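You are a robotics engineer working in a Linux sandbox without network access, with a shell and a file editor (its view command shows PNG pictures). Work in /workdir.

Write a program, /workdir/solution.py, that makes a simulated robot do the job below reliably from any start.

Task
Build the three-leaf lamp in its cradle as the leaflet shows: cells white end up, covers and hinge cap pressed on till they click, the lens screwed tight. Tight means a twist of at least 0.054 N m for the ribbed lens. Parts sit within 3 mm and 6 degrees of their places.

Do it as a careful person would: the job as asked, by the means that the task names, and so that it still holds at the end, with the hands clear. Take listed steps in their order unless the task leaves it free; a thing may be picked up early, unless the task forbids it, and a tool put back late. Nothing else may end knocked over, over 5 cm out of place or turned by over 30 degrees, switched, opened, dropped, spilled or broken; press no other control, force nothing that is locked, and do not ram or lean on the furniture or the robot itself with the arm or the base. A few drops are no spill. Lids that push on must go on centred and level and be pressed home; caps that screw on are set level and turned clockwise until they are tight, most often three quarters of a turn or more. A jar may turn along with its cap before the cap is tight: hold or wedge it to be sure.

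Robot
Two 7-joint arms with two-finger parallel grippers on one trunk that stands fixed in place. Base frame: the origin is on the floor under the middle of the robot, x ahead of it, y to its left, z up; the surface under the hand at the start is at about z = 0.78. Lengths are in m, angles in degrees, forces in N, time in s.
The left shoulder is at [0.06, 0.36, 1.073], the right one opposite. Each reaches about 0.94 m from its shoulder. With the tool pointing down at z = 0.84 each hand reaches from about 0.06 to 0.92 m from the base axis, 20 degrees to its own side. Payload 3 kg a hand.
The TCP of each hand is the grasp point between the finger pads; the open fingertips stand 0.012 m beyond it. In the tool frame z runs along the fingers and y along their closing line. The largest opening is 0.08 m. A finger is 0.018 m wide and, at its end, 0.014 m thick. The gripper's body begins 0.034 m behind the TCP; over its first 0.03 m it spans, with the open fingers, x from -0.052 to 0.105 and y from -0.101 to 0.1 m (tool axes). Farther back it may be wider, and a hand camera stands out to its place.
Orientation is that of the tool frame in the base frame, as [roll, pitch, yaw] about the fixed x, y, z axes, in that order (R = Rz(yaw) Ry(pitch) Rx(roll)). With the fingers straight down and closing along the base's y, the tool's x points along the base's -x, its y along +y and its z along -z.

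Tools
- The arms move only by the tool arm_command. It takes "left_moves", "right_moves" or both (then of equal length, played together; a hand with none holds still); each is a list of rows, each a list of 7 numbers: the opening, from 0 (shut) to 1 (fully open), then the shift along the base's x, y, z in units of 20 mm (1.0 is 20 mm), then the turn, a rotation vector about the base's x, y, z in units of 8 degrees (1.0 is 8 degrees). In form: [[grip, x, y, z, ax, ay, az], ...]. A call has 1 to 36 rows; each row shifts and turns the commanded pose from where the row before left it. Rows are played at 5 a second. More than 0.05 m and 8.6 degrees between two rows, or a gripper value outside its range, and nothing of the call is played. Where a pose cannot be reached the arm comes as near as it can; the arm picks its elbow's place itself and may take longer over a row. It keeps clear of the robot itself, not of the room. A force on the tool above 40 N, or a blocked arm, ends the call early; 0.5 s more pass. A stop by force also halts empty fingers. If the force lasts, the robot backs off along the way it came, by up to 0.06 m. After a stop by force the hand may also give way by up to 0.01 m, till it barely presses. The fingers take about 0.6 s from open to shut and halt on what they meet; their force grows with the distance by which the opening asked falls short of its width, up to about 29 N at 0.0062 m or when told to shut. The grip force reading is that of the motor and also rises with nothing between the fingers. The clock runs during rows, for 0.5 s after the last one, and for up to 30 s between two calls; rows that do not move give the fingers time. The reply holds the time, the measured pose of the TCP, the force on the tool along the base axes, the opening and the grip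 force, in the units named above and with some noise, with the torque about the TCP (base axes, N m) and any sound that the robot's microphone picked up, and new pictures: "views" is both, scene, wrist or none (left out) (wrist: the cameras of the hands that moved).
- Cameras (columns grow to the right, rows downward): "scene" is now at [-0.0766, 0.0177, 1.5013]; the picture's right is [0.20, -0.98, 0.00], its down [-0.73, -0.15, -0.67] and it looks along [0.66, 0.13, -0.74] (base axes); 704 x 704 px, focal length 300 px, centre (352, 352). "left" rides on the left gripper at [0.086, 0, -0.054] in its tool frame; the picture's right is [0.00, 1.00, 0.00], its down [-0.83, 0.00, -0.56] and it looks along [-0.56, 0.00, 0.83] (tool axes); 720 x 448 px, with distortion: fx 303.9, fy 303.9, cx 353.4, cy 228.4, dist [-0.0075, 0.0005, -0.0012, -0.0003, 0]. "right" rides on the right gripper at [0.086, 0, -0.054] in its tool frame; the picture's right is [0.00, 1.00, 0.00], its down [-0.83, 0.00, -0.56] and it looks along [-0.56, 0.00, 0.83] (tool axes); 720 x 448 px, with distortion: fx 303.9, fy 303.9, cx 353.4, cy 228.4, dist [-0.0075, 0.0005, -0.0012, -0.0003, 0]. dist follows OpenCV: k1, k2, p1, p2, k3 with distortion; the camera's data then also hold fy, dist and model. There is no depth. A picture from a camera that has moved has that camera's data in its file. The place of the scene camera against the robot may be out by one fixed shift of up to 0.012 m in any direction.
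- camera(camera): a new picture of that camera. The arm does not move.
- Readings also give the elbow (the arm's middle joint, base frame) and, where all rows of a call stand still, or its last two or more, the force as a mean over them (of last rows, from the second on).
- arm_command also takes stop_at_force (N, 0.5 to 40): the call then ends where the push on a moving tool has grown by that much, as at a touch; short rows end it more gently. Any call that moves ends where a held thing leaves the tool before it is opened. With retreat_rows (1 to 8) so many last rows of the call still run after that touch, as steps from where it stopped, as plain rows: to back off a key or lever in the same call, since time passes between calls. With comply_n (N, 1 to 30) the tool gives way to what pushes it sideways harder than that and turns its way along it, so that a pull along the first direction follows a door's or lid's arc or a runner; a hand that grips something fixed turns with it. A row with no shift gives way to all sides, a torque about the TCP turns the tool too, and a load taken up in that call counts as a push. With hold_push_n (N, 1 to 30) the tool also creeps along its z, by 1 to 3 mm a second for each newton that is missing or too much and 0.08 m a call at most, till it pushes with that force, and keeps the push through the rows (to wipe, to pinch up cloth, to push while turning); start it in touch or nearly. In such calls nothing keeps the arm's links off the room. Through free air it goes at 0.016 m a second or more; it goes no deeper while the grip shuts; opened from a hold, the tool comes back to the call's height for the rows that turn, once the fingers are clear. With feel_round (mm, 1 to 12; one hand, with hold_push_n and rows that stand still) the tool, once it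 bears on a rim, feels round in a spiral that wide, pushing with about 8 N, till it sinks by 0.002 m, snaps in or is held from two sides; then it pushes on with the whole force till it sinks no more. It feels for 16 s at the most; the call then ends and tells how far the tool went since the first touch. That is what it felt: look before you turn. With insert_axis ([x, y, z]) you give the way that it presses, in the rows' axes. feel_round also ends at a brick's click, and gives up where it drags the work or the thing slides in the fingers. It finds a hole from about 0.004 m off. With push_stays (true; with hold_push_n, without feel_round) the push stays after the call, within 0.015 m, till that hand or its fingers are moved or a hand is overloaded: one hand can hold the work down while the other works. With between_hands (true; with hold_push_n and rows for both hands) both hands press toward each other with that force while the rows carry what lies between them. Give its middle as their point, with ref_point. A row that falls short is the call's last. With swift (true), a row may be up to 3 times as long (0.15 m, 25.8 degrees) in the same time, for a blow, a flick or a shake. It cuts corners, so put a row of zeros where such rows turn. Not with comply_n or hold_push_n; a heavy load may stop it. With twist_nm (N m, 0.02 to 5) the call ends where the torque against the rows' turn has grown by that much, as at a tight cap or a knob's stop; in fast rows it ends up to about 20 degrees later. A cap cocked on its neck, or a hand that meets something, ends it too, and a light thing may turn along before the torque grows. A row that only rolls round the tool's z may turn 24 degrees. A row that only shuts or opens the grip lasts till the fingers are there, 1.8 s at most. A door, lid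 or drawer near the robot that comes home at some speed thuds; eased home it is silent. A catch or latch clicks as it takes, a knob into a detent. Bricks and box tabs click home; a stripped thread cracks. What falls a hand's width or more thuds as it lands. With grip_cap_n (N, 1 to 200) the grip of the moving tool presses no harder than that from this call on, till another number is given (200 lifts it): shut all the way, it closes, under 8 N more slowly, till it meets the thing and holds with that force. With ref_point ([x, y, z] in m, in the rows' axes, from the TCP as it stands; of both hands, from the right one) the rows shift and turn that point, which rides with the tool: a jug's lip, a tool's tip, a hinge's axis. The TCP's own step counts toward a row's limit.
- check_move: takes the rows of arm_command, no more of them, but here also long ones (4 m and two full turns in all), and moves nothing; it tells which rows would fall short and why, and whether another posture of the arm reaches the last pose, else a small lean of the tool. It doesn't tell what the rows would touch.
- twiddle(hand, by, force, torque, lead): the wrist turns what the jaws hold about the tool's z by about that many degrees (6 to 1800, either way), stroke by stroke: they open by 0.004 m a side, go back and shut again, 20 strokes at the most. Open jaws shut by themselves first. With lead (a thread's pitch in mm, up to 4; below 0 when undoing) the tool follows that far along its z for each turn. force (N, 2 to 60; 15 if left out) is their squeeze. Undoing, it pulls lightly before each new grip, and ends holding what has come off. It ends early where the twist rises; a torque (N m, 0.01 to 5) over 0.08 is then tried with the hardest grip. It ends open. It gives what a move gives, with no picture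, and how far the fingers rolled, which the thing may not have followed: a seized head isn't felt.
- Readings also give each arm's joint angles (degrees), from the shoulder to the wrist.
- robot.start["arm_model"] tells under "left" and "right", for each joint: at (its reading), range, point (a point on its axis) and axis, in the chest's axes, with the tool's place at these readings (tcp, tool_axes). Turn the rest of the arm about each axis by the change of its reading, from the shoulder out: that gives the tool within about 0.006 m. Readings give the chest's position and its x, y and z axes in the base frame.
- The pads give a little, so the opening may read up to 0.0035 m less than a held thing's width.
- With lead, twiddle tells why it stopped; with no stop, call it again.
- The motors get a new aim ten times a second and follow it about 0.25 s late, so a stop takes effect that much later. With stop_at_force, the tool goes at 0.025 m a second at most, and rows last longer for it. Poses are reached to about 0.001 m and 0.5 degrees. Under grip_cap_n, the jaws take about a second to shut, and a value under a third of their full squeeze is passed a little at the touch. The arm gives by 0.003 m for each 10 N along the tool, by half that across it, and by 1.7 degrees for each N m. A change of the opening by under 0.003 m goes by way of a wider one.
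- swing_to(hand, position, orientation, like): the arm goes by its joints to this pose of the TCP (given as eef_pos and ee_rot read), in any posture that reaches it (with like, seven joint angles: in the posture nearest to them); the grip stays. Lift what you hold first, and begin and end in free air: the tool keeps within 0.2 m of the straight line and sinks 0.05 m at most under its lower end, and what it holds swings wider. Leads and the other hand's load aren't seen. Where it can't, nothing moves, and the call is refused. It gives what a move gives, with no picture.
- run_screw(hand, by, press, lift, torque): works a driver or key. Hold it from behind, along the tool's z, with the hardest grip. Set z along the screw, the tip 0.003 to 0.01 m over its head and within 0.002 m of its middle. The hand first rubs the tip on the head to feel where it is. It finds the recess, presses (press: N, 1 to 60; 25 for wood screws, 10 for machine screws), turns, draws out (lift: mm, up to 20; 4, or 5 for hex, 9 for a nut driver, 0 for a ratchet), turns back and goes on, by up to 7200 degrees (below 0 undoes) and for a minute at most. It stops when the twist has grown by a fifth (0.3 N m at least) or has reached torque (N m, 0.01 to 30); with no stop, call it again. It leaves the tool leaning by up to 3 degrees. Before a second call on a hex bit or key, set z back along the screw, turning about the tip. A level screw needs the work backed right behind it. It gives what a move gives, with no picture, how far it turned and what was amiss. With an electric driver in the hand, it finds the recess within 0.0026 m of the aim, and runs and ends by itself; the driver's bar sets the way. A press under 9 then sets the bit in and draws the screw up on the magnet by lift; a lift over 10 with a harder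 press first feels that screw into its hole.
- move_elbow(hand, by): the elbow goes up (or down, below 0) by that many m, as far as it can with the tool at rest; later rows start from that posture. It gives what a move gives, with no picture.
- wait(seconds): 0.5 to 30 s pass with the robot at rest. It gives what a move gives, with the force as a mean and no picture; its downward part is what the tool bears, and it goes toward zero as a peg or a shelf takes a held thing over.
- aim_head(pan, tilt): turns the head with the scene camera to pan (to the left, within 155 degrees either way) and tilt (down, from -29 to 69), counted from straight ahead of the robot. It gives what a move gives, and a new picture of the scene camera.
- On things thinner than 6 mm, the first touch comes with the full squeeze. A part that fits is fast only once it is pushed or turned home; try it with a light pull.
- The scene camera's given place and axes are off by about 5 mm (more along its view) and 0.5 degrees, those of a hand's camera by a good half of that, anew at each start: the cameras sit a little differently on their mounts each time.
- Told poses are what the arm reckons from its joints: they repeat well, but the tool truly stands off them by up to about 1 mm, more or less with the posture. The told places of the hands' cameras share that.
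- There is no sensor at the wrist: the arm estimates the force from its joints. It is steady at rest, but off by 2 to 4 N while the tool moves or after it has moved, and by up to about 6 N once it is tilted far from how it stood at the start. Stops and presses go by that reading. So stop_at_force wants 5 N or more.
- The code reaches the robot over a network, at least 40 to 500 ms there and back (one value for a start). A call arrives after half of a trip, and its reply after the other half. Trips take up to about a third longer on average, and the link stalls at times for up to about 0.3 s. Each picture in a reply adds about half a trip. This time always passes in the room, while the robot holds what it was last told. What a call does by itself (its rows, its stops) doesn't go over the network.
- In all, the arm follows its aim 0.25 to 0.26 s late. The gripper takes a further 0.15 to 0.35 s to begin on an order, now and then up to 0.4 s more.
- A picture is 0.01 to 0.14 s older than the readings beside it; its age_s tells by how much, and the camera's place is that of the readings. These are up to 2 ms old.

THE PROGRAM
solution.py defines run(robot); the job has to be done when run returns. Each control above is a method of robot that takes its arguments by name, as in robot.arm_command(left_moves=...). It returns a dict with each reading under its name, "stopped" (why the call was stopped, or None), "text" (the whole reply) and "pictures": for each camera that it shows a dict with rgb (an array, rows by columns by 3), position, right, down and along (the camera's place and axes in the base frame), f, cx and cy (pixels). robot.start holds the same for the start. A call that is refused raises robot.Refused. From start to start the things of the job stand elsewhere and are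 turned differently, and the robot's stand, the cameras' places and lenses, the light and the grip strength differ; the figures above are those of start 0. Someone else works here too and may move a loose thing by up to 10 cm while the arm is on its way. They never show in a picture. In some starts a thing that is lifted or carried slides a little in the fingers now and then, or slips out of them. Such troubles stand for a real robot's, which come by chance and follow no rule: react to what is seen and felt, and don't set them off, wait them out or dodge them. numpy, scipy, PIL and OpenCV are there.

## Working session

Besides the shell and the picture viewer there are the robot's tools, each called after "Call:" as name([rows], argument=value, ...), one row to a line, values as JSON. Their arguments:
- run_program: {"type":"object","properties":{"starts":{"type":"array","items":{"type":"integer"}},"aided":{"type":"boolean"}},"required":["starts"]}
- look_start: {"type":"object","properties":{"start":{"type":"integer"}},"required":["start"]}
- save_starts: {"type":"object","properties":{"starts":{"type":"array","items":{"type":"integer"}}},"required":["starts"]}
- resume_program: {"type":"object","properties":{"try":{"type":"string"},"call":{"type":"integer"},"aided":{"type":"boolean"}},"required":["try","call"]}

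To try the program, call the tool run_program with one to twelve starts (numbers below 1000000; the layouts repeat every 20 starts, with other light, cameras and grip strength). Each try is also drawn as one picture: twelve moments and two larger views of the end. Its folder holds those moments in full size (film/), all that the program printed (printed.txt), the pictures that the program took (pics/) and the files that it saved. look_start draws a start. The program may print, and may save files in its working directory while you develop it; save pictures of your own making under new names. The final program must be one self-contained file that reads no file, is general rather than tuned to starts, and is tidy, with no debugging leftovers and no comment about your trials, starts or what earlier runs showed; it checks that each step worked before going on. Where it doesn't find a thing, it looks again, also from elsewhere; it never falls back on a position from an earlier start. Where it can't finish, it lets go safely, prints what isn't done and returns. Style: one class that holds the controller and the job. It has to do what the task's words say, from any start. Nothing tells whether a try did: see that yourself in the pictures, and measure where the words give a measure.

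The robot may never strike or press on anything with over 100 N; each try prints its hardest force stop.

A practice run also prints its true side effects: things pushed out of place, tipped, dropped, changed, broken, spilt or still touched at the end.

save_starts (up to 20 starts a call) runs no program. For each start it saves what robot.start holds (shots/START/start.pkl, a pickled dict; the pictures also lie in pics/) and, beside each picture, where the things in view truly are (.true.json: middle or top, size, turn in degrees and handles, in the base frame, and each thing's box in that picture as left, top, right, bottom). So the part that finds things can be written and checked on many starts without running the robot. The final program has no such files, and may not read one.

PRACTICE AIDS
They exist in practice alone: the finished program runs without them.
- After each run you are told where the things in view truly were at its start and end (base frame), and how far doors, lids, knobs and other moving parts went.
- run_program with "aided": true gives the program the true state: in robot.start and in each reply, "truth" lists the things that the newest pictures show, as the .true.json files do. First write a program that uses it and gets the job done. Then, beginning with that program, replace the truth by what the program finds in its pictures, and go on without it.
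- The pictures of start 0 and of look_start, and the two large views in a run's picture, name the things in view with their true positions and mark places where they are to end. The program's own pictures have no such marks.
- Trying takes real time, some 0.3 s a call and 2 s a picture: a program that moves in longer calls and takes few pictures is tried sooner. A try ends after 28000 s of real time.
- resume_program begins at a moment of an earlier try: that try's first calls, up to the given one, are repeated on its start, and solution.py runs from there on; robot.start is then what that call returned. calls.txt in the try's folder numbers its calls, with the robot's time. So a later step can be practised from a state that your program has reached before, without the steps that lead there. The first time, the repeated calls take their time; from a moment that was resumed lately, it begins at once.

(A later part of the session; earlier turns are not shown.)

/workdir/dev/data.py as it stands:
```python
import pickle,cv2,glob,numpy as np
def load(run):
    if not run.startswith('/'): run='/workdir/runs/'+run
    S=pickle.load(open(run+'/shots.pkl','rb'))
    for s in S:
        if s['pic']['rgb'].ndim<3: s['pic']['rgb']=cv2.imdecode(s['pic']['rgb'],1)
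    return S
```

```bash
cd /workdir && cat src/b_models.py && cat dev/wrap.py dev/exp_head.py && cat dev/sum.py
```

```text
# ---------------------------------------------------------------- models

HUB_RING = (82, 208)


def hub_form():
    fork = []
    for ys in ((4.6, 7.5), (-7.5, -4.6)):
        foot = [(x, y, z) for y in ys for x, z in ((26, 58.6), (37.7, 58.6), (41.5, 62.4), (41.5, 65.6), (26, 65.6))]
        fork += [solid(foot, "orange"), *(box(xs, ys, (65.6, 72.4), "orange") for xs in ((26, 32.2), (36, 41.5)))]
    body = [(15.2, 27), (25.7, 34.8), (28, 39.4), (28, 71.8)]
    holes = [edge for angle in (60, 180, 300)
             for edge in loop(carry(turn("z", angle) @ shift(x=14.5), ring(7.4, 71.8, 20)))]
    return shape([lathe([(4.5, 0), (12.9, 7.5), (12.9, 27)], "any", 24), lathe(body),
                  lathe(body + [(24.2, 75)], "orange", hides=False), *threefold(fork)], holes + loop(ring(22.9, 75)))


def cell_form():
    return shape([lathe([(5.8, 0), (7, 1.2), (7, 42.6)], "purple", 24), lathe([(7, 42.6), (7, 47.2)], "white", 24),
                  lathe([(7, 47.2), (7, 48), (6.6, 48.4)], "purple", 24)], loop(ring(4.6, 48.4, 20)), spacing=2)


def leaf_form():
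    walls = [box((-41, 41), (17.5 * s, 19.5 * s), (1, 12.5)) for s in (-1, 1)]
    walls += [box((39.5 * s, 41.5 * s), (-18, 18), (1, 12.5)) for s in (-1, 1)]
    pin = moved(shift(50.8, 0, 7.5) @ turn("x", 90),
                [lathe([(1.5, 3.8 * s), (1.5, 9.1 * s)], "white", 12) for s in (-1, 1)])
    lug = box((41.9, 54.6), (-3.8, 3.8), (4.3, 11.4), "dark")
    body = slab(84, 40, 4.5, [(2.7, 0), (0.8, 0.8), (0, 2.7), (0, 12.3), (0.7, 13)], "dark", hides=False)
    return shape([body, box((-40, 40), (-18, 18), (0.5, 3)), lug, *walls, *pin], loop(outline(77.4, 33.4, 2, 12.8)))


def strip_form():
    return shape([box((-37, 37), (-15, 15), (0, 1.6), "white"), box((-4, 4), (-6, 6), (1.6, 5.2), "dark")])


def cover_form():
    return shape([slab(84, 40, 3.2, [(1.7, 4), (0.5, 4.5), (0, 5.7), (0, 10.5), (0.75, 12.25), (2.5, 13)], "white"),
                  box((-38, 38), (-16, 16), (0, 4), "white")])


def cap_form():
    return shape([lathe([(41, 0), (41, 2)], "orange", 48), lathe([(26.9, 2), (26.9, 18), (26, 19)], "orange"),
                  lathe([(22.1, 19), (22.1, 25.6)], "orange"), lathe([(19.6, 25.6), (19.6, 26.3)], "white")],
                 loop(ring(24.5, 0), -UP))


def lens_form():
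    return shape([lathe([(25.5, 0), (25.5, 16.3), (23.8, 19.6), (19, 23.3), (11, 25.4), (3, 26)], "white")],
                 loop(ring(22.5, 0), -UP))


def cradle_form():
    arm = [box((22, 124), (-19.9, 19.9), (7.7, 8), "white"), box((62.3, 120), (-12.9, 12.9), (8, 69.2), "tan"),
           box((108.3, 120), (-24.3, 24.3), (62, 69.2), "tan"),
           *(box((108.3, 120), (21.3 * s, 24.3 * s), (69.2, 75.2), "tan") for s in (-1, 1))]
    pins = [s for y in (-11, 11) for s in moved(shift(36.2, y), [lathe([(2.4, 8), (2.4, 71)], "any", 10)])]
    return shape([lathe([(34, 7.7), (34, 8)], "white"), lathe([(21.9, 8), (21.9, 34)], "tan"), *pins, *threefold(arm)],
                 loop(ring(13.4, 34)))


def finger_solids(opening):
    tip = list(product((-9, 9), (0, 14.5), (-6, 12)))
    link = [(x, y, z) for x in (-10, 10) for y, z in ((8, -6), (14.5, -6), (27, -22), (27, -34), (11, -34), (11, -22))]
    return [solid(np.add(points, (0, opening / 2, 0)) * (1, side, 1)) for points in (tip, link) for side in (-1, 1)]


@lru_cache(maxsize=None)
def finger_form(opening):
    return shape(finger_solids(opening), spacing=3.5)


def body_form():
    """The gripper's body with its cameras and the wrist, in the tool frame."""
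    def prism(section, half_width):
        return solid([(x, y, z) for x, z in section for y in (-half_width, half_width)])

    return shape([prism([(x * side, z) for x, z in ((17, -34), (22, -48), (22, -105)) for side in (-1, 1)], 101),
                  box((-31, 31), (-45, 45), (-105, -70)), box((-52, -20), (-17, 17), (-85, -46)),
                  prism([(97, -50), (77, -63), (111, -70), (91, -84)], 17),
                  prism([(85, -66), (91, -76), (20, -88), (28, -104)], 6),
                  lathe([(46, -250), (46, -105)], sides=10), box((-30, 30), (-95, 95), (-150, -105))], spacing=8)


def pad_form(opening):
    """The borders of the black finger pads as the hand's camera sees them."""
    lines = [((9, 9.3, -5), (9, 9.3, 7.5), (1, 1, 0)), ((7, 8.75, -6), (-8, 8.75, -6), (0, 1, -1.5)),
             ((9, 0, 8.55), (9, 8, 8.55), (1, 0, 0.9)), ((-9.3, 1, -6), (-9.3, 7.5, -6), (-0.4, 0, -1))]
    marks = [((np.add(a, (0, opening / 2, 0))) * side, np.add(b, (0, opening / 2, 0)) * side, *[unit(out * side)] * 2)
             for a, b, out in lines for side in np.array([(1, 1, 1), (1, -1, 1)])]
    return shape([box((-1, 1), (-1, 1), (-1, 1))], marks, "dark")


def holders_form():
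    """The rings and risers on the board that the hub, the cells and the strips come in."""
    sizes = [(*HUB_RING, 19.8, 24), (-48, 155, 11.4, 16), (-48, 200, 11.4, 16), (-48, 245, 11.4, 16)]
    rings = [s for x, y, radius, top in sizes
             for s in moved(shift(x, y), [lathe([(radius, 0), (radius, top)], "tan", 20)])]
    risers = [box((x - 10, x + 10), (y - 5, y + 5), (0, 9.5), "tan") for x in (-54, 24, 102) for y in (-229, -181)]
    return shape(rings + risers, spacing=None)


def leaflet_form():
    face = [(x, y, z) for y in (-210, 210) for x, z in ((0, 0), (0, 4), (167, 265), (171, 263), (6, 0))]
    return shape([solid(face, "white"), box((3, 190), (-210, 210), (0, 2), "white")], spacing=None)


def surroundings_form():
    """The press, its button and the trays of other work, all to be kept clear of."""
    return shape([box((255, 560), (-570, -380), (-8, 500)), box((256, 336), (-382, -301), (-8, 59)),
                  box((277, 315), (-360, -322), (59, 80)), box((233, 258), (-362, -330), (-8, 30)),
                  box((262, 340), (-310, -255), (-8, 65)),
                  box((-100, 240), (-900, -575), (-8, 30)), box((-100, 240), (765, 1000), (-8, 90)),
                  box((320, 700), (330, 1000), (-8, 65))], spacing=None)


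# The cradle's frame serves for all that is fixed: the board, its holders, the bench with its rails, the surroundings.
FORMS = {
    "hub": hub_form(), "cell": cell_form(), "leaf": leaf_form(), "strip": strip_form(), "cover": cover_form(),
    "cap": cap_form(), "lens": lens_form(), "cradle": cradle_form(), "holders": holders_form(),
    "body": body_form(), "pads": pad_form(80), "leaflet": leaflet_form(), "surroundings": surroundings_form(),
    "board": shape([box((-96, 144), (-380, 380), (-8, 0), "tan"), box((-96, 144), (-380, 380), (-60, 0))],
                   spacing=None),
    "bench": shape([box((-135, 700), (-1000, 1000), (-80, -8))], spacing=None),
    "rails": shape([box(xs, (-1000, 1000), (-9, -8), "white") for xs in ((-150, -131), (223, 245))], spacing=None)}


# ======================= development wrapper
import pickle, time, traceback, sys
np.set_printoptions(precision=1, suppress=True, linewidth=200)
T0 = time.time()
_log = open("log.txt", "w")
def L(*a): print(*a, file=_log, flush=True)
def six(T): return np.r_[T[:3, 3], rotvec(T)]
def tyaw(T): return "(%.1f %.1f %.1f | yaw %.1f tilt %.1f)" % (*T[:3, 3], heading(T[:3, 0]), angle_between(T[:3, 2], UP))
def bbc(item):
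    if item.kind == "hub": return centre(item)
    return carry(item.pose, (item.form.low + item.form.high) / 2)
class Spy:
    def __init__(s, robot): s.r = robot; s.start = robot.start; s.Refused = robot.Refused; s.n = 0; s.truth = []; s.t = 0; s.drop = None
    def __getattr__(s, name):
        def call(**kw):
            s.n += 1
            if s.drop and name == "arm_command" and len(kw.get(s.drop[0] + "_moves", ())) > 3:
                h, w = s.drop; s.drop = None; rows = [list(r) for r in kw[h + "_moves"]]; k = int(RNG.integers(0, len(rows) - 2)); rows = rows[:k + 4]
                for r in rows[k:]: r[0] = min((w + 10) / 80, 1)
                s.r.arm_command(**{h + "_moves": rows}); s.n += 1
                r = s.r.arm_command(**{h + "_moves": [[0] * 7] * 2}); r["stopped"] = "forced drop"; L("  FORCED", k, np.array(r[h + "_eef_pos"]) * 1000); return r
            try: r = getattr(s.r, name)(**kw)
            except s.Refused as e:
                L("   refused", name, str(e)[:300]); raise
            s.t = r.get("time_s", s.t)
            if name == "arm_command":
                for h in SIDE:
                    j = r[h + "_joint angles"]
                    if h + "_moves" in kw and (max(abs(j[2]), abs(j[4])) > 155 or j[5] < 5): L("   ODD #%d" % s.n, h, j)
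            if name == "camera": s.truth = r.get("truth") or []
            if name in ("camera", "check_move") and r.get("heard"): L("   #%d %s" % (s.n, name), "heard:", r["heard"])
            if name == "check_move":
                if "fall short" in r["text"]: L("   check:", r["text"][:18], r["text"].split("(", 1)[-1][:110].replace("\n", " / "))
            elif name != "camera":
                h = kw.get("hand") or ("left" if "left_moves" in kw else "right")
                if r.get("stopped") or r.get("heard") or kw.get("stop_at_force", 9) != 9 or name != "arm_command":
                    L("   #%d %s %s" % (s.n, name, h), np.array(r[h + "_eef_pos"]) * 1000, "F", r[h + "_ft_force"], "w", r[h + "_width"], "stop:", str(r.get("stopped")).replace("the force on the tool changed by as much as was asked", "F").split("; the c")[0][:90], "heard:", r.get("heard"))
                    if name == "twiddle": L("     ", [l for l in r["text"].split("\n") if not l.startswith(("left", "right", "chest", "head"))], r[h + "_ft_torque"])
            return r
        return call
class Dev(LampBuilder):
    shots = 0
    def tr(s, item):
        name = item.kind
        c = [t for t in s.robot.truth if t["name"].split()[-1] == name]
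        if not c: return ""
        t = min(c, key=lambda t: norm(np.array(t["centre"]) * 1000 - bbc(item)))
        if name == "hub":
            t = dict(t); t["centre"] = np.array(t["centre"]) - 0.0065 * np.array([np.cos(np.radians(t["yaw"] + 90)), np.sin(np.radians(t["yaw"] + 90)), 0])
        return "e-t %s y%s t%s" % (bbc(item) - np.array(t["centre"]) * 1000, t.get("yaw"), t.get("tilt"))
    def look(s, hand):
        v = super().look(hand); s.shots += 1
        pic = {k: v.picture[k] for k in v.picture}
        ser = lambda it: (it.kind, it.pose.copy())
        pickle.dump(dict(pic=pic, tool=v.tool, hand=hand, mount=s.mount[hand], gain=s.gain[hand], truth=s.robot.truth, call=s.robot.n, width=s.width(hand),
                         other=(s.tool(OTHER[hand]), s.width(OTHER[hand])), station=[ser(i) for i in s.station], loose=[ser(i) for i in s.loose],
                         built={k: ser(i) for k, i in s.built.items()}, held={k: ser(i) for k, i in s.held.items()}, caller=sys._getframe(2).f_code.co_name + "." + sys._getframe(1).f_code.co_name),
                    open("v%03d.pkl" % s.shots, "wb"))
        return v
    def find_station(s):
        super().find_station()
        L("cradle", tyaw(s.cradle.pose), "t", s.robot.t, "cpu %.0f" % time.process_time())
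        for it in s.loose: L("  ", it.kind, "%.2f" % it.merit, tyaw(it.pose))
        old, new = [], []
        for kind in str(DROPS.get("stage", "")).split():
            try: a, b = s.stage(kind); old.append(a); new.append(b)
            except Setback as e: L("  staging failed", kind, e); s.recover()
        s.loose = [i for i in s.loose if all(i is not b for b in new)] + old
    def stage(s, kind):
        c = [p for p in s.loose if p.kind == kind and p.flat and not hasattr(p, "staged")]
        if not c: raise Setback("none")
        p0 = c[int(RNG.integers(len(c)))]; views = s.look_around(centre(p0), kind)
        part = min((p for p in s.loose if p.kind == kind), key=lambda p: norm(centre(p) - centre(p0))); others = s.world(part)
        q = next((q for q in picks(part, s.hands_for(centre(part)), others, [("x", lambda *a: Record(cost=0))], []) if q.pick.grip.plain), None)
        if not q: raise Setback("no grip")
        hand, pick, found = q.pick.hand, q.pick, []
        for _ in range(400):
            a, d = RNG.uniform(0, 360), RNG.uniform(30, 100); xy = part.pose[:2, 3] + d * np.array([np.cos(np.radians(a)), np.sin(np.radians(a))])
            x, y, _ = carry(inv(s.cradle.pose), np.r_[xy, 788])
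            if not on_bench(s.cradle.pose, np.r_[xy, 788], 40): continue
            pose = shift(*xy, s.cradle.pose[2, 3] + 1) @ turn("z", RNG.uniform(-80, 80)) @ placed(part.pose, (0, 0, 0))
            gap = clearance(carry(pose, part.form.skin), [t for t in standing(others) if t.kind != "rails"], 60)
            up = next((u for u in range(0, 40, 3) if hand_room(shift(z=u) @ pose @ pick.grip.pose, pick.grip.width + 14, others) > 2), None)
            if gap > 6 and up is not None and strain(hand, pose @ pick.grip.pose) < 3:
                found.append((gap, shift(z=up) @ pose))
                if len(found) >= DROPS.get("tight", 3): break
        if not found: raise Setback("no spot")
        pose = min(found, key=lambda f: f[0])[1]; before = thing(kind, part.form, part.pose); before.merit, before.flat = part.merit, part.flat
        s.park(OTHER[hand]); s.opening[hand] = pick.opening; s.travel(hand, pick.pose @ shift(z=-45)); s.grasp(hand, part, pick.grip, views)
        s.move(hand, shift(z=45) @ s.aim[hand]); s.travel(hand, shift(z=45) @ pose @ pick.grip.pose); s.move(hand, pose @ pick.grip.pose, force=8)
        it = s.let_go(hand); it.staged = True; s.loose.append(it); s.move(hand, shift(z=60) @ s.aim[hand])
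        L("  STAGED", kind, carry(inv(s.cradle.pose), pose[:3, 3]), "v", s.shots); return before, it
    def locate(s, kind, *a):
        r = super().locate(kind, *a); p = r[0]
        L("  located v%d" % s.shots, kind, "%.2f" % p.merit, "flat" * p.flat, tyaw(p.pose), s.tr(p)); return r
    def plan(s, *a):
        t = time.process_time(); q = super().plan(*a)
        if not q: L("  no plan"); return q
        p = q.pick
        L("  plan", q.route, p.hand, "cost %.2f" % q.cost, "grip", p.grip.pose[:3, 3], p.grip.pose[:3, 2], "cam %.1f" % p.grip.pose[0, 0], "twist", rotvec(inv(p.grip.pose) @ p.grip.take).round(), "w", p.grip.width, "open %.0f" % p.opening, "drop", getattr(getattr(q.onward, "place", None), "drop", None), "cpu %.0f" % (time.process_time() - t)); return q
    def grasp(s, hand, part, *a):
        try: super().grasp(hand, part, *a)
        finally: L("  grasp v%d" % s.shots, tyaw(part.pose), s.tr(part), "width %.1f" % s.width(hand))
    def choose(s, hand, places):
        p = super().choose(hand, places); s._place = p; return p
    def insert(s, hand, key):
        s.tried = getattr(s, "tried", []) + [key]
        if s.tried.count(key) <= DROPS.get("n", 1) and RNG.random() < DROPS.get(key[0], 0): s.robot.drop = (hand, s.width(hand))
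        if s.tried.count(key) == 1 and key[0] in DROPS.get("miss", "") and RNG.random() < DROPS.get("pmiss", 1):
            a, d = RNG.uniform(0, 6.283), RNG.uniform(*DROPS.get("size", (1.2, 2.5))); s.err = [key, shift(d * np.cos(a), d * np.sin(a)), int(RNG.integers(1, 3))]; L("  ERR", s.err[1][:2, 3], s.err[2])
        try: return super().insert(hand, key)
        finally: s.err = None
    err = None
    def seat(s, *key):
        return super().seat(*key) @ (s.err[1] if s.err and s.err[0] == key else np.eye(4))
    def settle_hub(s):
        L("  settle", rotvec(s.play["hub", 0])); super().settle_hub(); L("   settled", rotvec(s.play["hub", 0]), s.tr(s.built["hub", 0]))
    def look_at_hub(s, *a):
        super().look_at_hub(*a); L("   hub v%d" % s.shots, rotvec(s.play["hub", 0]), s.tr(s.built["hub", 0]))
    def shove(s, *a):
        L("  drag"); t = time.process_time(); super().shove(*a); L("   shoved, cpu %.0f" % (time.process_time() - t))
    def press(s, hand, item, force):
        L("  press", item.kind, force); return super().press(hand, item, force)
    def hand_over(s, *a):
        L("  hand over"); return super().hand_over(*a)
    def set_down(s, *a):
        L("  set down"); super().set_down(*a); L("   at", tyaw(s.loose[-1].pose))
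    def register(s, hand, *a):
        b = s.bias[hand].copy(); v = super().register(hand, *a)
        s._reg = "bias %s hub %s" % (s.bias[hand], six(s.play.get(("hub", 0), np.eye(4)))[3:]); return v
    def measure_held(s, hand, view):
        b = s.held[hand].pose.copy(); p = super().measure_held(hand, view)
        it = thing(s.held[hand].kind, s.held[hand].form, p)
        L("   held v%d" % s.shots, "change", six(s.held[hand].pose @ inv(b)), "to place", tyaw(inv(shift(z=-getattr(s._place, "drop", 0)) @ s._place.pose) @ p) if hasattr(s, "_place") else "", s.tr(it), getattr(s, "_reg", "")); return p
    def move(s, hand, *corners, **kw):
        try:
            r = super().move(hand, *corners, **kw)
            if s.err and s.placing and kw.get("force") == FITTING[s.err[0][0]].force:
                s.err[2] -= 1
                if s.err[2] <= 0: s.err = None
            return r
        except Setback:
            L("   miss", s.tool(hand)[:3, 3] - corners[-1][:3, 3], six(inv(corners[-1]) @ s.tool(hand))[3:], "goal", corners[-1][:3, 3], "lean/yaw", rotvec(facing(-corners[-1][:3, 2])), round(yaw_of(corners[-1])), s.reply[hand + "_joint angles"], s.reply[hand + "_ft_force"], "w", s.width(hand)); raise
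    def inspect(s, hand, key, offset, *a):
        r = super().inspect(hand, key, offset, *a); seat = s.seat(*key) @ offset
        L("  inspect v%d" % s.shots, "%.2f" % r.merit, tyaw(inv(seat) @ r.pose), "misfit %.1f %.1f" % misfit(r, seat), s.tr(r), s._reg); return r
    def attempt(s, step):
        name = getattr(step, "func", step).__name__; a = getattr(step, "args", ((),))[0]
        L("==", name, a, "call", s.robot.n, "t", s.robot.t, "cpu %.0f" % time.process_time(), "v", s.shots, "snaps", s.snaps)
        if a and a[0] == globals().get("STOP_AT"): raise KeyboardInterrupt
        def logged():
            try: step()
            except Setback as e:
                L("  SETBACK", e, "call", s.robot.n, "v", s.shots); s.setbacks = getattr(s, "setbacks", 0) + ("slipped" not in str(e))
                if s.setbacks >= MAX_SETBACKS: raise KeyboardInterrupt
                raise
        return super().attempt(logged)
def run(robot):
    global RNG
    RNG = np.random.default_rng(int(sum(robot.start["left_eef_pos"]) * 1e4) + DROPS.get("seed", 0))
    d = Dev(Spy(robot))
    try: d.build()
    except KeyboardInterrupt: print("dev stop")
    except Exception: L(traceback.format_exc()); print(traceback.format_exc()[-600:])
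    L("final", [(t["name"].split()[-1], t["centre"], t.get("yaw"), t.get("tilt")) for t in d.robot.truth][:0], "real %.0f" % (time.time() - T0))
    L("end call", d.robot.n, "t", d.robot.t, "cpu %.0f" % time.process_time())

import pickle
np.set_printoptions(precision=2, suppress=True, linewidth=200)
def restore(robot, run, n):
    b = LampBuilder(robot); d = pickle.load(open(f"/workdir/runs/{run}/v{n:03d}.pkl", "rb"))
    T = lambda e: thing(e[0], FORMS[e[0]], e[1])
    b.station = [T(e) for e in d["station"]]; b.cradle = b.station[0]; b.loose = [T(e) for e in d["loose"]]; b.built = {k: T(e) for k, e in d["built"].items()}
    b.mount[d["hand"]], b.gain[d["hand"]] = d["mount"], d["gain"]
    for h in SIDE: b.opening[h] = b.width(h)
    return b, d["hand"]
def tr(b, h, names):
    r = b.robot.camera(camera=h)
    return [(t["name"].split()[-1], t["centre"], t.get("yaw")) for t in r["truth"] if t["name"].split()[-1] in names]
def cradle_yaw(b, h):
    b.move(h, shift(z=60) @ b.aim[h]); v = b.look_from(h, b.cradle.pose @ shift(-30, -100, 300) @ DOWN)
    r = fit([b.cradle, b.station[1], b.station[2]], [v], list(b.built.values()), (3, 3, 0.3, 0.01, 0.01, 2))
    m = inv(b.cradle.pose) @ r.items[0].pose; print("cradle moved", m[:3, 3], rotvec(m), r.support)
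import sys,glob,re
for d in sorted(glob.glob(f'/workdir/runs/{sys.argv[1]}_*')):
    L=open(d+'/log.txt').read().split('\n'); out=[]; cur=None; n=0
    for l in L:
        if l.startswith('== '):
            if n>7: out.append(f'{cur}:{n} held')
            cur=re.sub(r"[ '()]",'',l[3:l.index(' call')]).replace('install',''); n=0
        n+=l.startswith('   held')
        for k in('SETBACK','press','hand over','set down','drag','no plan','refused','miss'):
            if l.strip().startswith(k) and not l.strip().endswith(' 25'): out.append(f'{cur}:{l.strip()[:60] if k in("SETBACK","refused") else k}')
    snd=''.join({'snap':'S','pop':'p'}.get(w.strip(),'['+w+']') if w!='PRESS' else '_' for l in L for w in (['PRESS'] if l.strip().startswith('press') and l.endswith((' 30',' 25')) else l.split('heard: ')[1].split(',') if 'heard: ' in l and 'heard: None' not in l else []))
    rolled=re.findall(r"fingers rolled: ([-\d.]+)",'\n'.join(L))
    mis=[(float(a),float(b)) for a,b in re.findall(r"misfit ([-\d.]+) ([-\d.]+)",'\n'.join(L))]
    mer=[float(a) for a in re.findall(r"inspect v\d+ ([\d.]+)",'\n'.join(L))]
    print(d[14:],out,snd,'| rolled',rolled,'| worst misfit %.1f %.1f merit %.2f'%(max(m[0] for m in mis),max(m[1] for m in mis),min(mer)) if mis else '',L[-2])
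```

```bash
cd /workdir && cat dev/t81.py && python dev/t81.py 2>&1 | tail -25 | cut -c1-200; cat dev/sec.sh
```

```text
import pickle,glob,os,numpy as np
for r in sorted(glob.glob('/workdir/runs/04[12]_*')+glob.glob('/workdir/runs/03[4-8]_*')):
    fs=sorted(glob.glob(r+'/v*.pkl'))
    if len(fs)<120: continue
    out=[];mx=0
    for f in fs[20:]:
        d=pickle.load(open(f,'rb'))
        if ('hub',0) not in d['built']: continue
        h=[t for t in d['truth'] if 'hub' in t['name']]
        if h:
            k=list(d['built'])[-1]
            if not out or out[-1][0]!=k: out.append([k,h[0]['tilt']])
            else: out[-1][1]=max(out[-1][1],h[0]['tilt'])
            last=h[0]['tilt']
    print(os.path.basename(r),' '.join(k[0][:2]+str(t) for k,t in out),'last',last)
035_start73 hu1 ce1 ce0 ce0 le0 le0 le0 st0 st0 st0 co0 co0 co0 ca1 le0 last 0
038_start68 hu1 ce1 ce1 ce0 le0 le0 le0 st0 st0 st0 co0 co0 co0 ca0 le0 last 0
038_start69 hu2 ce3 ce1 ce0 le0 le3 le1 st1 st1 st1 co0 co0 co0 ca1 le0 last 0
038_start72 hu2 ce2 ce0 ce0 le0 le0 le0 st0 st0 st0 co0 co0 co0 ca0 le0 last 0
038_start74 hu2 ce2 ce0 ce0 le0 le0 le0 st0 st0 st0 co0 co0 co0 ca1 le0 last 0
038_start75 hu2 ce2 ce2 ce0 le0 le0 le0 st0 st0 st0 co0 co0 co0 last 0
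038_start76 hu1 ce1 ce0 ce0 le0 le0 le0 st0 st0 st0 co0 co0 co0 ca1 le0 last 0
041_start77 hu2 ce2 ce2 ce0 le0 le0 le0 st0 st0 st0 co0 co0 co0 ca1 le0 last 0
041_start78 hu3 ce4 ce3 ce1 le0 le0 le0 st0 st0 st0 co0 co0 co0 ca1 le0 last 0
041_start79 hu2 ce2 ce2 ce0 le0 le0 le0 st0 st0 st0 co0 co0 co0 ca1 le0 last 0
041_start80 hu2 ce2 ce2 ce0 le0 le0 le0 st0 st0 st0 co0 co0 co0 ca1 le1 last 1
041_start81 hu2 ce2 ce3 ce0 le0 le0 le0 st0 st0 st0 co0 co0 co1 ca1 le0 last 0
041_start82 hu2 ce2 ce0 ce0 le0 le0 le0 st0 st0 st0 co0 co0 co0 ca1 le0 last 0
041_start83 hu3 ce4 ce2 ce0 le0 le0 le0 st0 st0 st0 co0 co0 co0 ca1 le1 last 1
041_start84 hu2 ce2 ce2 ce0 le1 le0 le0 st0 st0 st0 co0 co0 co0 ca1 le1 last 1
041_start85 hu2 ce2 ce0 ce0 le0 le0 le0 st0 st0 st0 co0 co0 co0 ca1 le0 last 0
041_start86 hu2 ce2 ce0 ce0 le0 le0 le1 st0 st0 st0 co0 co0 co0 ca1 le0 last 0
042_start86 hu1 ce2 ce0 ce0 le0 le0 le0 st0 st0 st1 co1 co0 co0 ca2 le0 last 0
042_start87 hu2 ce2 ce0 ce0 le0 le0 le0 st0 st0 st0 co0 co0 co0 ca1 le1 last 1
042_start88 hu1 ce1 ce0 ce0 le0 le0 le0 st0 st0 st0 co0 co0 co0 ca1 le0 last 0
042_start89 hu2 ce2 ce0 ce0 le5 last 5
042_start90 hu1 ce1 ce0 ce0 le0 le0 le0 st0 st0 st0 co0 co0 co0 ca0 le0 last 0
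042_start91 hu2 ce2 ce0 ce0 le0 le0 le0 st0 st0 st0 co0 co0 co0 ca1 le0 last 0
042_start92 hu2 ce2 ce0 ce0 le0 le0 le0 st0 st0 st0 co0 co0 co0 ca1 le0 last 0
042_start93 hu2 ce2 ce2 ce0 le1 le0 le0 st0 st0 st0 co0 co0 co0 ca1 le1 last 1
#!/bin/bash
# sec.sh run kind index
awk -v k="== install ('$2', $3)" 'index($0,"== ")==1{on=(index($0,k)==1)} on' /workdir/runs/$1/log.txt | sed -e 's/change \[[^]]*\] //' -e 's/stopped in row [0-9]* ([a-z]* hand): //' -e 's/arm_command //' | cut -c1-${4:-170}
```

```bash
cd /workdir && for d in runs/041_* runs/042_*; do echo -n "$(basename $d) "; awk '/^== install \(.cap/{f=1} /^== press_home/{if(f)exit} f' $d/log.txt | grep -E "held v|inspect v" | sed -E 's/.*(held|inspect) v[0-9]+/\1/; s/change.*bias/bias/; s/bias \[[^]]*\]//; s/e-t \[[^]]*\] y[^ ]* t[^ ]*//; s/\([^)]*\)//' | tr -s ' ' | tr '\n' ';' | cut -c1-230; echo; done
```

```text
041_start77 held hub [-0.3 0.4 0. ];held hub [-0.3 0.4 0. ];held hub [-0.3 0.4 0. ];held hub [-0.3 0.4 0. ];inspect 0.69 misfit 1.6 1.2 hub [-0.3 0.4 0. ];

041_start78 held hub [0.1 0.4 0.1];held hub [0.1 0.4 0.1];held hub [0.1 0.4 0.1];held hub [0.1 0.4 0.1];inspect 0.62 misfit 0.4 1.1 hub [0.1 0.4 0.1];

041_start79 held hub [0.2 0.5 0.2];held hub [0.2 0.5 0.2];held hub [0.2 0.5 0.2];held hub [0.2 0.5 0.2];inspect 0.73 misfit 0.7 1.1 hub [0.2 0.5 0.2];

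041_start80 held hub [-0.2 0.4 -0.5];held hub [-0.2 0.4 -0.5];held hub [-0.2 0.4 -0.5];held hub [-0.2 0.4 -0.5];inspect 0.71 misfit 0.4 1.1 hub [-0.2 0.4 -0.5];

041_start81 held hub [-0.6 0.4 -0.3];held hub [-0.6 0.4 -0.3];held hub [-0.6 0.4 -0.3];held hub [-0.6 0.4 -0.3];inspect 0.61 misfit 0.2 1.1 hub [-0.6 0.4 -0.3];

041_start82 held hub [0.5 0.2 0.4];held hub [0.5 0.2 0.4];held hub [0.5 0.2 0.4];held hub [0.5 0.2 0.4];inspect 0.72 misfit 1.3 1.1 hub [0.5 0.2 0.4];

041_start83 held hub [0.4 0.2 0.9];held hub [0.4 0.2 0.9];held hub [0.4 0.2 0.9];held hub [0.4 0.2 0.9];inspect 0.67 misfit 1.2 1.2 hub [0.4 0.2 0.9];

041_start84 held hub [ 0.5 -0.3 1.2];held hub [ 0.5 -0.3 1.2];held hub [ 0.5 -0.3 1.2];held hub [ 0.5 -0.3 1.2];inspect 0.65 misfit 0.5 1.2 hub [ 0.5 -0.3 1.2];

041_start85 held hub [ 0.7 -0.1 0.4];held hub [ 0.7 -0.1 0.4];held hub [ 0.7 -0.1 0.4];held hub [ 0.7 -0.1 0.4];inspect 0.72 misfit 0.3 0.9 hub [ 0.7 -0.1 0.4];

041_start86 held hub [0.4 0. 0.6];held hub [0.4 0. 0.6];held hub [0.4 0. 0.6];held hub [0.4 0. 0.6];inspect 0.73 misfit 0.9 0.9 hub [0.4 0. 0.6];

042_start86 held hub [ 0.7 0.1 -0.5];held hub [ 0.7 0.1 -0.5];held hub [ 0.7 0.1 -0.5];held hub [ 0.7 0.1 -0.5];inspect 0.63 misfit 1.0 0.9 hub [ 0.7 0.1 -0.5];

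042_start87 held hub [ 0.6 -0.3 -0.3];held hub [ 0.6 -0.3 -0.3];held hub [ 0.6 -0.3 -0.3];held hub [ 0.6 -0.3 -0.3];inspect 0.74 misfit 1.4 1.2 hub [ 0.6 -0.3 -0.3];

042_start88 held hub [ 0. 0.6 -0. ];held hub [ 0. 0.6 -0. ];held hub [ 0. 0.6 -0. ];held hub [ 0. 0.6 -0. ];inspect 0.67 misfit 0.8 1.1 hub [ 0. 0.6 -0. ];

042_start89 
042_start90 held hub [-0.7 0.4 -0. ];held hub [-0.7 0.4 -0. ];held hub [-0.7 0.4 -0. ];held hub [-0.7 0.4 -0. ];inspect 0.61 misfit 0.8 1.2 hub [-0.7 0.4 -0. ];

042_start91 held hub [-0.1 0.3 0.1];held hub [-0.1 0.3 0.1];held hub [-0.1 0.3 0.1];held hub [-0.1 0.3 0.1];inspect 0.72 misfit 1.2 1.2 hub [-0.1 0.3 0.1];

042_start92 held hub [-0.4 0.4 0.2];held hub [-0.4 0.4 0.2];held hub [-0.4 0.4 0.2];held hub [-0.4 0.4 0.2];inspect 0.68 misfit 0.3 1.3 hub [-0.4 0.4 0.2];

042_start93 held hub [0.3 0.5 0.2];held hub [0.3 0.5 0.2];held hub [0.3 0.5 0.2];held hub [0.3 0.5 0.2];inspect 0.66 misfit 1.1 1.3 hub [0.3 0.5 0.2];
```

```bash
cd /workdir && grep -l "pop" runs/*/log.txt | tr '\n' ' '; echo; grep -h "pop" runs/*/log.txt | sed -E 's/.*heard: //' | sort | uniq -c; cat dev/ed.py; ./dev/sec.sh 044_start95 leaf 2 200 | tail -40
```

```text
runs/023_start1/log.txt runs/024_start6/log.txt runs/024_start9/log.txt runs/027_start11/log.txt 
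      3 pop
      1 pop, pop
class Ed:
    def __init__(s,p): s.p='/workdir/'+p; s.s=open(s.p).read()
    def rep(s,a,b,n=1):
        assert s.s.count(a)==n,(a,s.s.count(a)); s.s=s.s.replace(a,b); return s
    def between(s,a,b,new):
        i=s.s.index(a); s.s=s.s[:i]+new+s.s[s.s.index(b,i):]; return s
    def __enter__(s): return s
    def __exit__(s,t,*a):
        if not t: open(s.p,'w').write(s.s)
== install ('leaf', 2) call 379 t 514.3 cpu 111 v 136 snaps 0
  located v138 leaf 0.81 flat (921.3 392.3 779.4 | yaw -78.2 tilt 0.0) e-t [-3.4 -1.9 -0.1] y102.0 t0
  no plan
  drag
   #386 left [892.1 445.7 804.4] F [0.7, -1.7, 0.4] w 0.0 stop: None heard: None
   #387 left [902.6 427.3 806. ] F [-0.1, 0.0, -1.1] w 0.0139 stop: the force on the tool passed its limit at 40 N (the readings heard: None
   shoved, cpu 10
  located v140 leaf 0.83 flat (927.0 389.6 779.4 | yaw -78.8 tilt 0.0) e-t [-2.8 -1.6 -0.1] y101.0 t0
  no plan
  drag
  SETBACK no hand can get at the leaf call 392 v 140
== install ('leaf', 2) call 394 t 557.5 cpu 134 v 140 snaps 0
  located v142 leaf 0.81 flat (926.7 389.5 779.5 | yaw -79.1 tilt 0.0) e-t [-3.1 -1.7 -0. ] y101.0 t0
  no plan
  drag
  SETBACK no hand can get at the leaf call 398 v 142
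== install ('leaf', 2) call 400 t 573.6 cpu 145 v 142 snaps 0
  located v144 leaf 0.84 flat (926.7 389.2 779.4 | yaw -79.4 tilt 0.0) e-t [-3.1 -2.  -0.1] y101.0 t0
  no plan
  drag
  SETBACK no hand can get at the leaf call 404 v 144
== install ('leaf', 2) call 406 t 589.1 cpu 155 v 144 snaps 0
  located v146 leaf 0.82 flat (926.8 389.4 779.4 | yaw -79.3 tilt 0.0) e-t [-3.  -1.8 -0.1] y101.0 t0
  no plan
  drag
  SETBACK no hand can get at the leaf call 410 v 146
== install ('leaf', 2) call 412 t 605.1 cpu 165 v 146 snaps 0
  located v148 leaf 0.82 flat (926.6 389.4 779.5 | yaw -79.3 tilt 0.0) e-t [-3.2 -1.8 -0. ] y101.0 t0
  no plan
  drag
  SETBACK no hand can get at the leaf call 416 v 148
final [] real 688
end call 416 t 609.4 cpu 176
```

```bash
cd /workdir && cp -r src dev/src_044 && ./dev/sec.sh 044_start95 leaf 2 200 | head -70 | grep -vE "held v|hub v" | cut -c1-170 | head -40; grep -n "^== " runs/044_start95/log.txt | sed -n 5,14p
```

```text
== install ('leaf', 2) call 379 t 514.3 cpu 111 v 136 snaps 0
  located v138 leaf 0.81 flat (921.3 392.3 779.4 | yaw -78.2 tilt 0.0) e-t [-3.4 -1.9 -0.1] y102.0 t0
  no plan
  drag
   #386 left [892.1 445.7 804.4] F [0.7, -1.7, 0.4] w 0.0 stop: None heard: None
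   #387 left [902.6 427.3 806. ] F [-0.1, 0.0, -1.1] w 0.0139 stop: the force on the tool passed its limit at 40 N (the readings heard: None
   shoved, cpu 10
  located v140 leaf 0.83 flat (927.0 389.6 779.4 | yaw -78.8 tilt 0.0) e-t [-2.8 -1.6 -0.1] y101.0 t0
  no plan
  drag
  SETBACK no hand can get at the leaf call 392 v 140
== install ('leaf', 2) call 394 t 557.5 cpu 134 v 140 snaps 0
  located v142 leaf 0.81 flat (926.7 389.5 779.5 | yaw -79.1 tilt 0.0) e-t [-3.1 -1.7 -0. ] y101.0 t0
  no plan
  drag
  SETBACK no hand can get at the leaf call 398 v 142
== install ('leaf', 2) call 400 t 573.6 cpu 145 v 142 snaps 0
  located v144 leaf 0.84 flat (926.7 389.2 779.4 | yaw -79.4 tilt 0.0) e-t [-3.1 -2.  -0.1] y101.0 t0
  no plan
  drag
  SETBACK no hand can get at the leaf call 404 v 144
== install ('leaf', 2) call 406 t 589.1 cpu 155 v 144 snaps 0
  located v146 leaf 0.82 flat (926.8 389.4 779.4 | yaw -79.3 tilt 0.0) e-t [-3.  -1.8 -0.1] y101.0 t0
  no plan
  drag
  SETBACK no hand can get at the leaf call 410 v 146
== install ('leaf', 2) call 412 t 605.1 cpu 165 v 146 snaps 0
  located v148 leaf 0.82 flat (926.6 389.4 779.5 | yaw -79.3 tilt 0.0) e-t [-3.2 -1.8 -0. ] y101.0 t0
  no plan
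  drag
  SETBACK no hand can get at the leaf call 416 v 148
final [] real 688
end call 416 t 609.4 cpu 176
75:== install ('cell', 2) call 132 t 187.8 cpu 54 v 53 snaps 0
87:== install ('leaf', 0) call 156 t 218.4 cpu 59 v 61 snaps 0
107:== install ('leaf', 0) call 195 t 267.0 cpu 66 v 73 snaps 0
124:== install ('leaf', 1) call 231 t 316.2 cpu 71 v 84 snaps 0
129:== install ('leaf', 1) call 240 t 329.1 cpu 73 v 87 snaps 0
181:== install ('leaf', 1) call 342 t 464.9 cpu 104 v 125 snaps 0
198:== install ('leaf', 2) call 379 t 514.3 cpu 111 v 136 snaps 0
209:== install ('leaf', 2) call 394 t 557.5 cpu 134 v 140 snaps 0
214:== install ('leaf', 2) call 400 t 573.6 cpu 145 v 142 snaps 0
219:== install ('leaf', 2) call 406 t 589.1 cpu 155 v 144 snaps 0
```

```bash
cd /workdir && sed -n 124,156p runs/044_start95/log.txt | grep -vE "held v|hub v" | cut -c1-210; cat dev/lib.py | head -50
```

```text
== install ('leaf', 1) call 231 t 316.2 cpu 71 v 84 snaps 0
  located v86 leaf 1.06 flat (858.1 427.5 779.6 | yaw -81.5 tilt 0.1) e-t [ 0.  -0.7 -0.9] y98.0 t0
  plan direct left cost 9.10 grip [-7.  0. 18.] [ 0.  0. -1.] cam -1.0 twist [-6. -0.  0.] w 40 open 54 drop 0 cpu 0
  grasp v87 (858.1 427.5 779.6 | yaw -81.5 tilt 0.1) e-t [-60.   31.3  -0.9] y103.0 t0 width 54.0
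  SETBACK the leaf is not where it was call 238 v 87
== install ('leaf', 1) call 240 t 329.1 cpu 73 v 87 snaps 0
  located v91 leaf 0.87 flat (915.1 395.1 779.4 | yaw -77.2 tilt 0.0) e-t [-2.5 -1.  -1.1] y103.0 t0
  no plan
  drag
   #251 arm_command left [865.8 424.  803.2] F [0.9, -1.5, -0.5] w 0.0 stop: None heard: None
   #252 arm_command left [888.8 411.  804.2] F [0.0, -1.1, 2.2] w 0.0 stop: stopped in row 1 (left hand): F heard: None
   shoved, cpu 9
  located v93 leaf 1.11 flat (651.6 498.8 779.5 | yaw 150.0 tilt 0.0) e-t [ 0.2 -1.   0. ] y-30.0 t0
  plan direct left cost 8.01 grip [-7.   0.  15.5] [ 0.  0. -1.] cam -1.0 twist [ -0.   0. -28.] w 40 open 69 drop 0 cpu 5
   #262 arm_command left [657.2 495.9 795.4] F [0.2, -0.4, 0.7] w 0.0689 stop: None heard: None
  grasp v94 (651.3 498.6 780.2 | yaw 150.0 tilt 0.0) e-t [-0.1 -1.2  0.7] y-30.0 t0 width 40.1
  ERR [-0.4 -1.2] 2
   #275 arm_command left [605.5 126.5 875.4] F [1.0, 0.1, 0.8] w 0.0396 stop: stopped in row 2 (left hand): F heard: None
   #286 arm_command left [604.9 127.2 876.1] F [-0.3, -0.5, 0.0] w 0.0396 stop: stopped in row 1 (left hand): F heard: None
import glob,sys
import warnings; warnings.simplefilter('ignore')
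exec(''.join(open(f).read() for f in sorted(glob.glob('/workdir/src/[a-f]_*.py'))))
from data import load
from meas import tile
from PIL import Image
NOMINAL=shift(86,0,-54)@np.block([[Rotation.from_euler('xyz',[-34.23,0,90],degrees=True).as_matrix(),np.zeros((3,1))],[np.zeros((1,3)),np.ones((1,1))]])
def toolpose(st,h):
    T=shift(*np.array(st[h+'_eef_pos'])*1000); T[:3,:3]=Rotation.from_euler('xyz',st[h+'_ee_rot'],degrees=True).as_matrix(); return T
def toldeye(p):
    T=shift(*np.array(p['position'])*1000); T[:3,:3]=Rotation.from_matrix(np.array([p['right'],p['down'],p['along']]).T).as_matrix(); return T
def draw(view,items,others=[],k=4,box=None,gain=1.0,pad=25):
    e=visible_edges(items,view,others,1500)
    if box is None:
        lo=np.maximum(e.pixels.min(0)-pad,0).astype(int); hi=np.minimum(e.pixels.max(0)+pad,view.size).astype(int); box=(*lo,*hi)
    x0,y0,x1,y1=box
    if k>20: k=k/max(x1-x0,y1-y0)
    im=cv2.resize(np.clip(view.rgb[y0:y1,x0:x1]*gain,0,255).astype(np.uint8),None,fx=k,fy=k,interpolation=cv2.INTER_CUBIC)
    for p,r in zip(e.pixels,e.rim):
        q=((p-(x0,y0)+0.5)*k-0.5)
        cv2.circle(im,tuple((q*16).round().astype(int).tolist()),12,(0,255,0) if r else (0,200,255),-1,cv2.LINE_AA,4)
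    return im
def six(T): return np.r_[T[:3,3],rotvec(T)]
np.set_printoptions(precision=2,suppress=True,linewidth=200)
import pickle
def calT(c): return shift(*c[:3]*1000)@spin(np.degrees(c[3:]))
def boardgain(s,S,eye):
    v=Record(eye=eye,lens=np.array([[s['pic']['f'],0,s['pic']['cx']],[0,s['pic']['f'],s['pic']['cy']],[0,0,1]]),size=(720,448))
    P=np.array([[x,y,788] for x in np.linspace(-80,110,12) for y in np.linspace(-360,360,40)])+(S[0],S[1],0)
    uv=project(v,P).round().astype(int); ok=(uv[:,0]>0)&(uv[:,0]<719)&(uv[:,1]>0)&(uv[:,1]<300)
    return BOARD_RGB/np.median(s['pic']['rgb'][uv[ok,1],uv[ok,0]],0)
def views12(run,hand='left',names=None,S=(600,0),cal='cal12.pkl'):
    c=calT(pickle.load(open('/workdir/dev/'+cal,'rb'))[hand]); out=[]
    shots=load(run)
    g=np.nanmedian([boardgain(s,S,toldeye(s['pic'])) for s in shots if s['hand']==hand],0)
    for i,s in enumerate(shots):
        if s['hand']!=hand or (names and s['name'] not in names): continue
        v=make_view(s['pic'],toldeye(s['pic'])@c,g); v.shot=s; v.i=i; v.tool=toolpose(s['state'],hand)
        v.fingers=[thing('fingers',finger_form(round(s['state'][hand+'_width']*1000)),v.tool)]
        out.append(v)
    return out
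import copy,os
def calib(shots,h,S0):
    sh=[s for s in shots if s['hand']==h and s['state'][h+'_width']>0.079 and s['name'] in('cradle','survey')]
    g=np.nanmedian([boardgain(s,S0,toldeye(s['pic'])) for s in sh],0)
    V=[make_view(s['pic'],NOMINAL,g) for s in sh[:7]]
    pads=[thing('f',pad_form(80),np.eye(4))]
    mount=inv(fit(pads,V,[],[3,3,4,.02,.02,.02]).motion)@NOMINAL; E=[]
    for s,v in zip(sh,V):
        if s['name']!='cradle': continue
```

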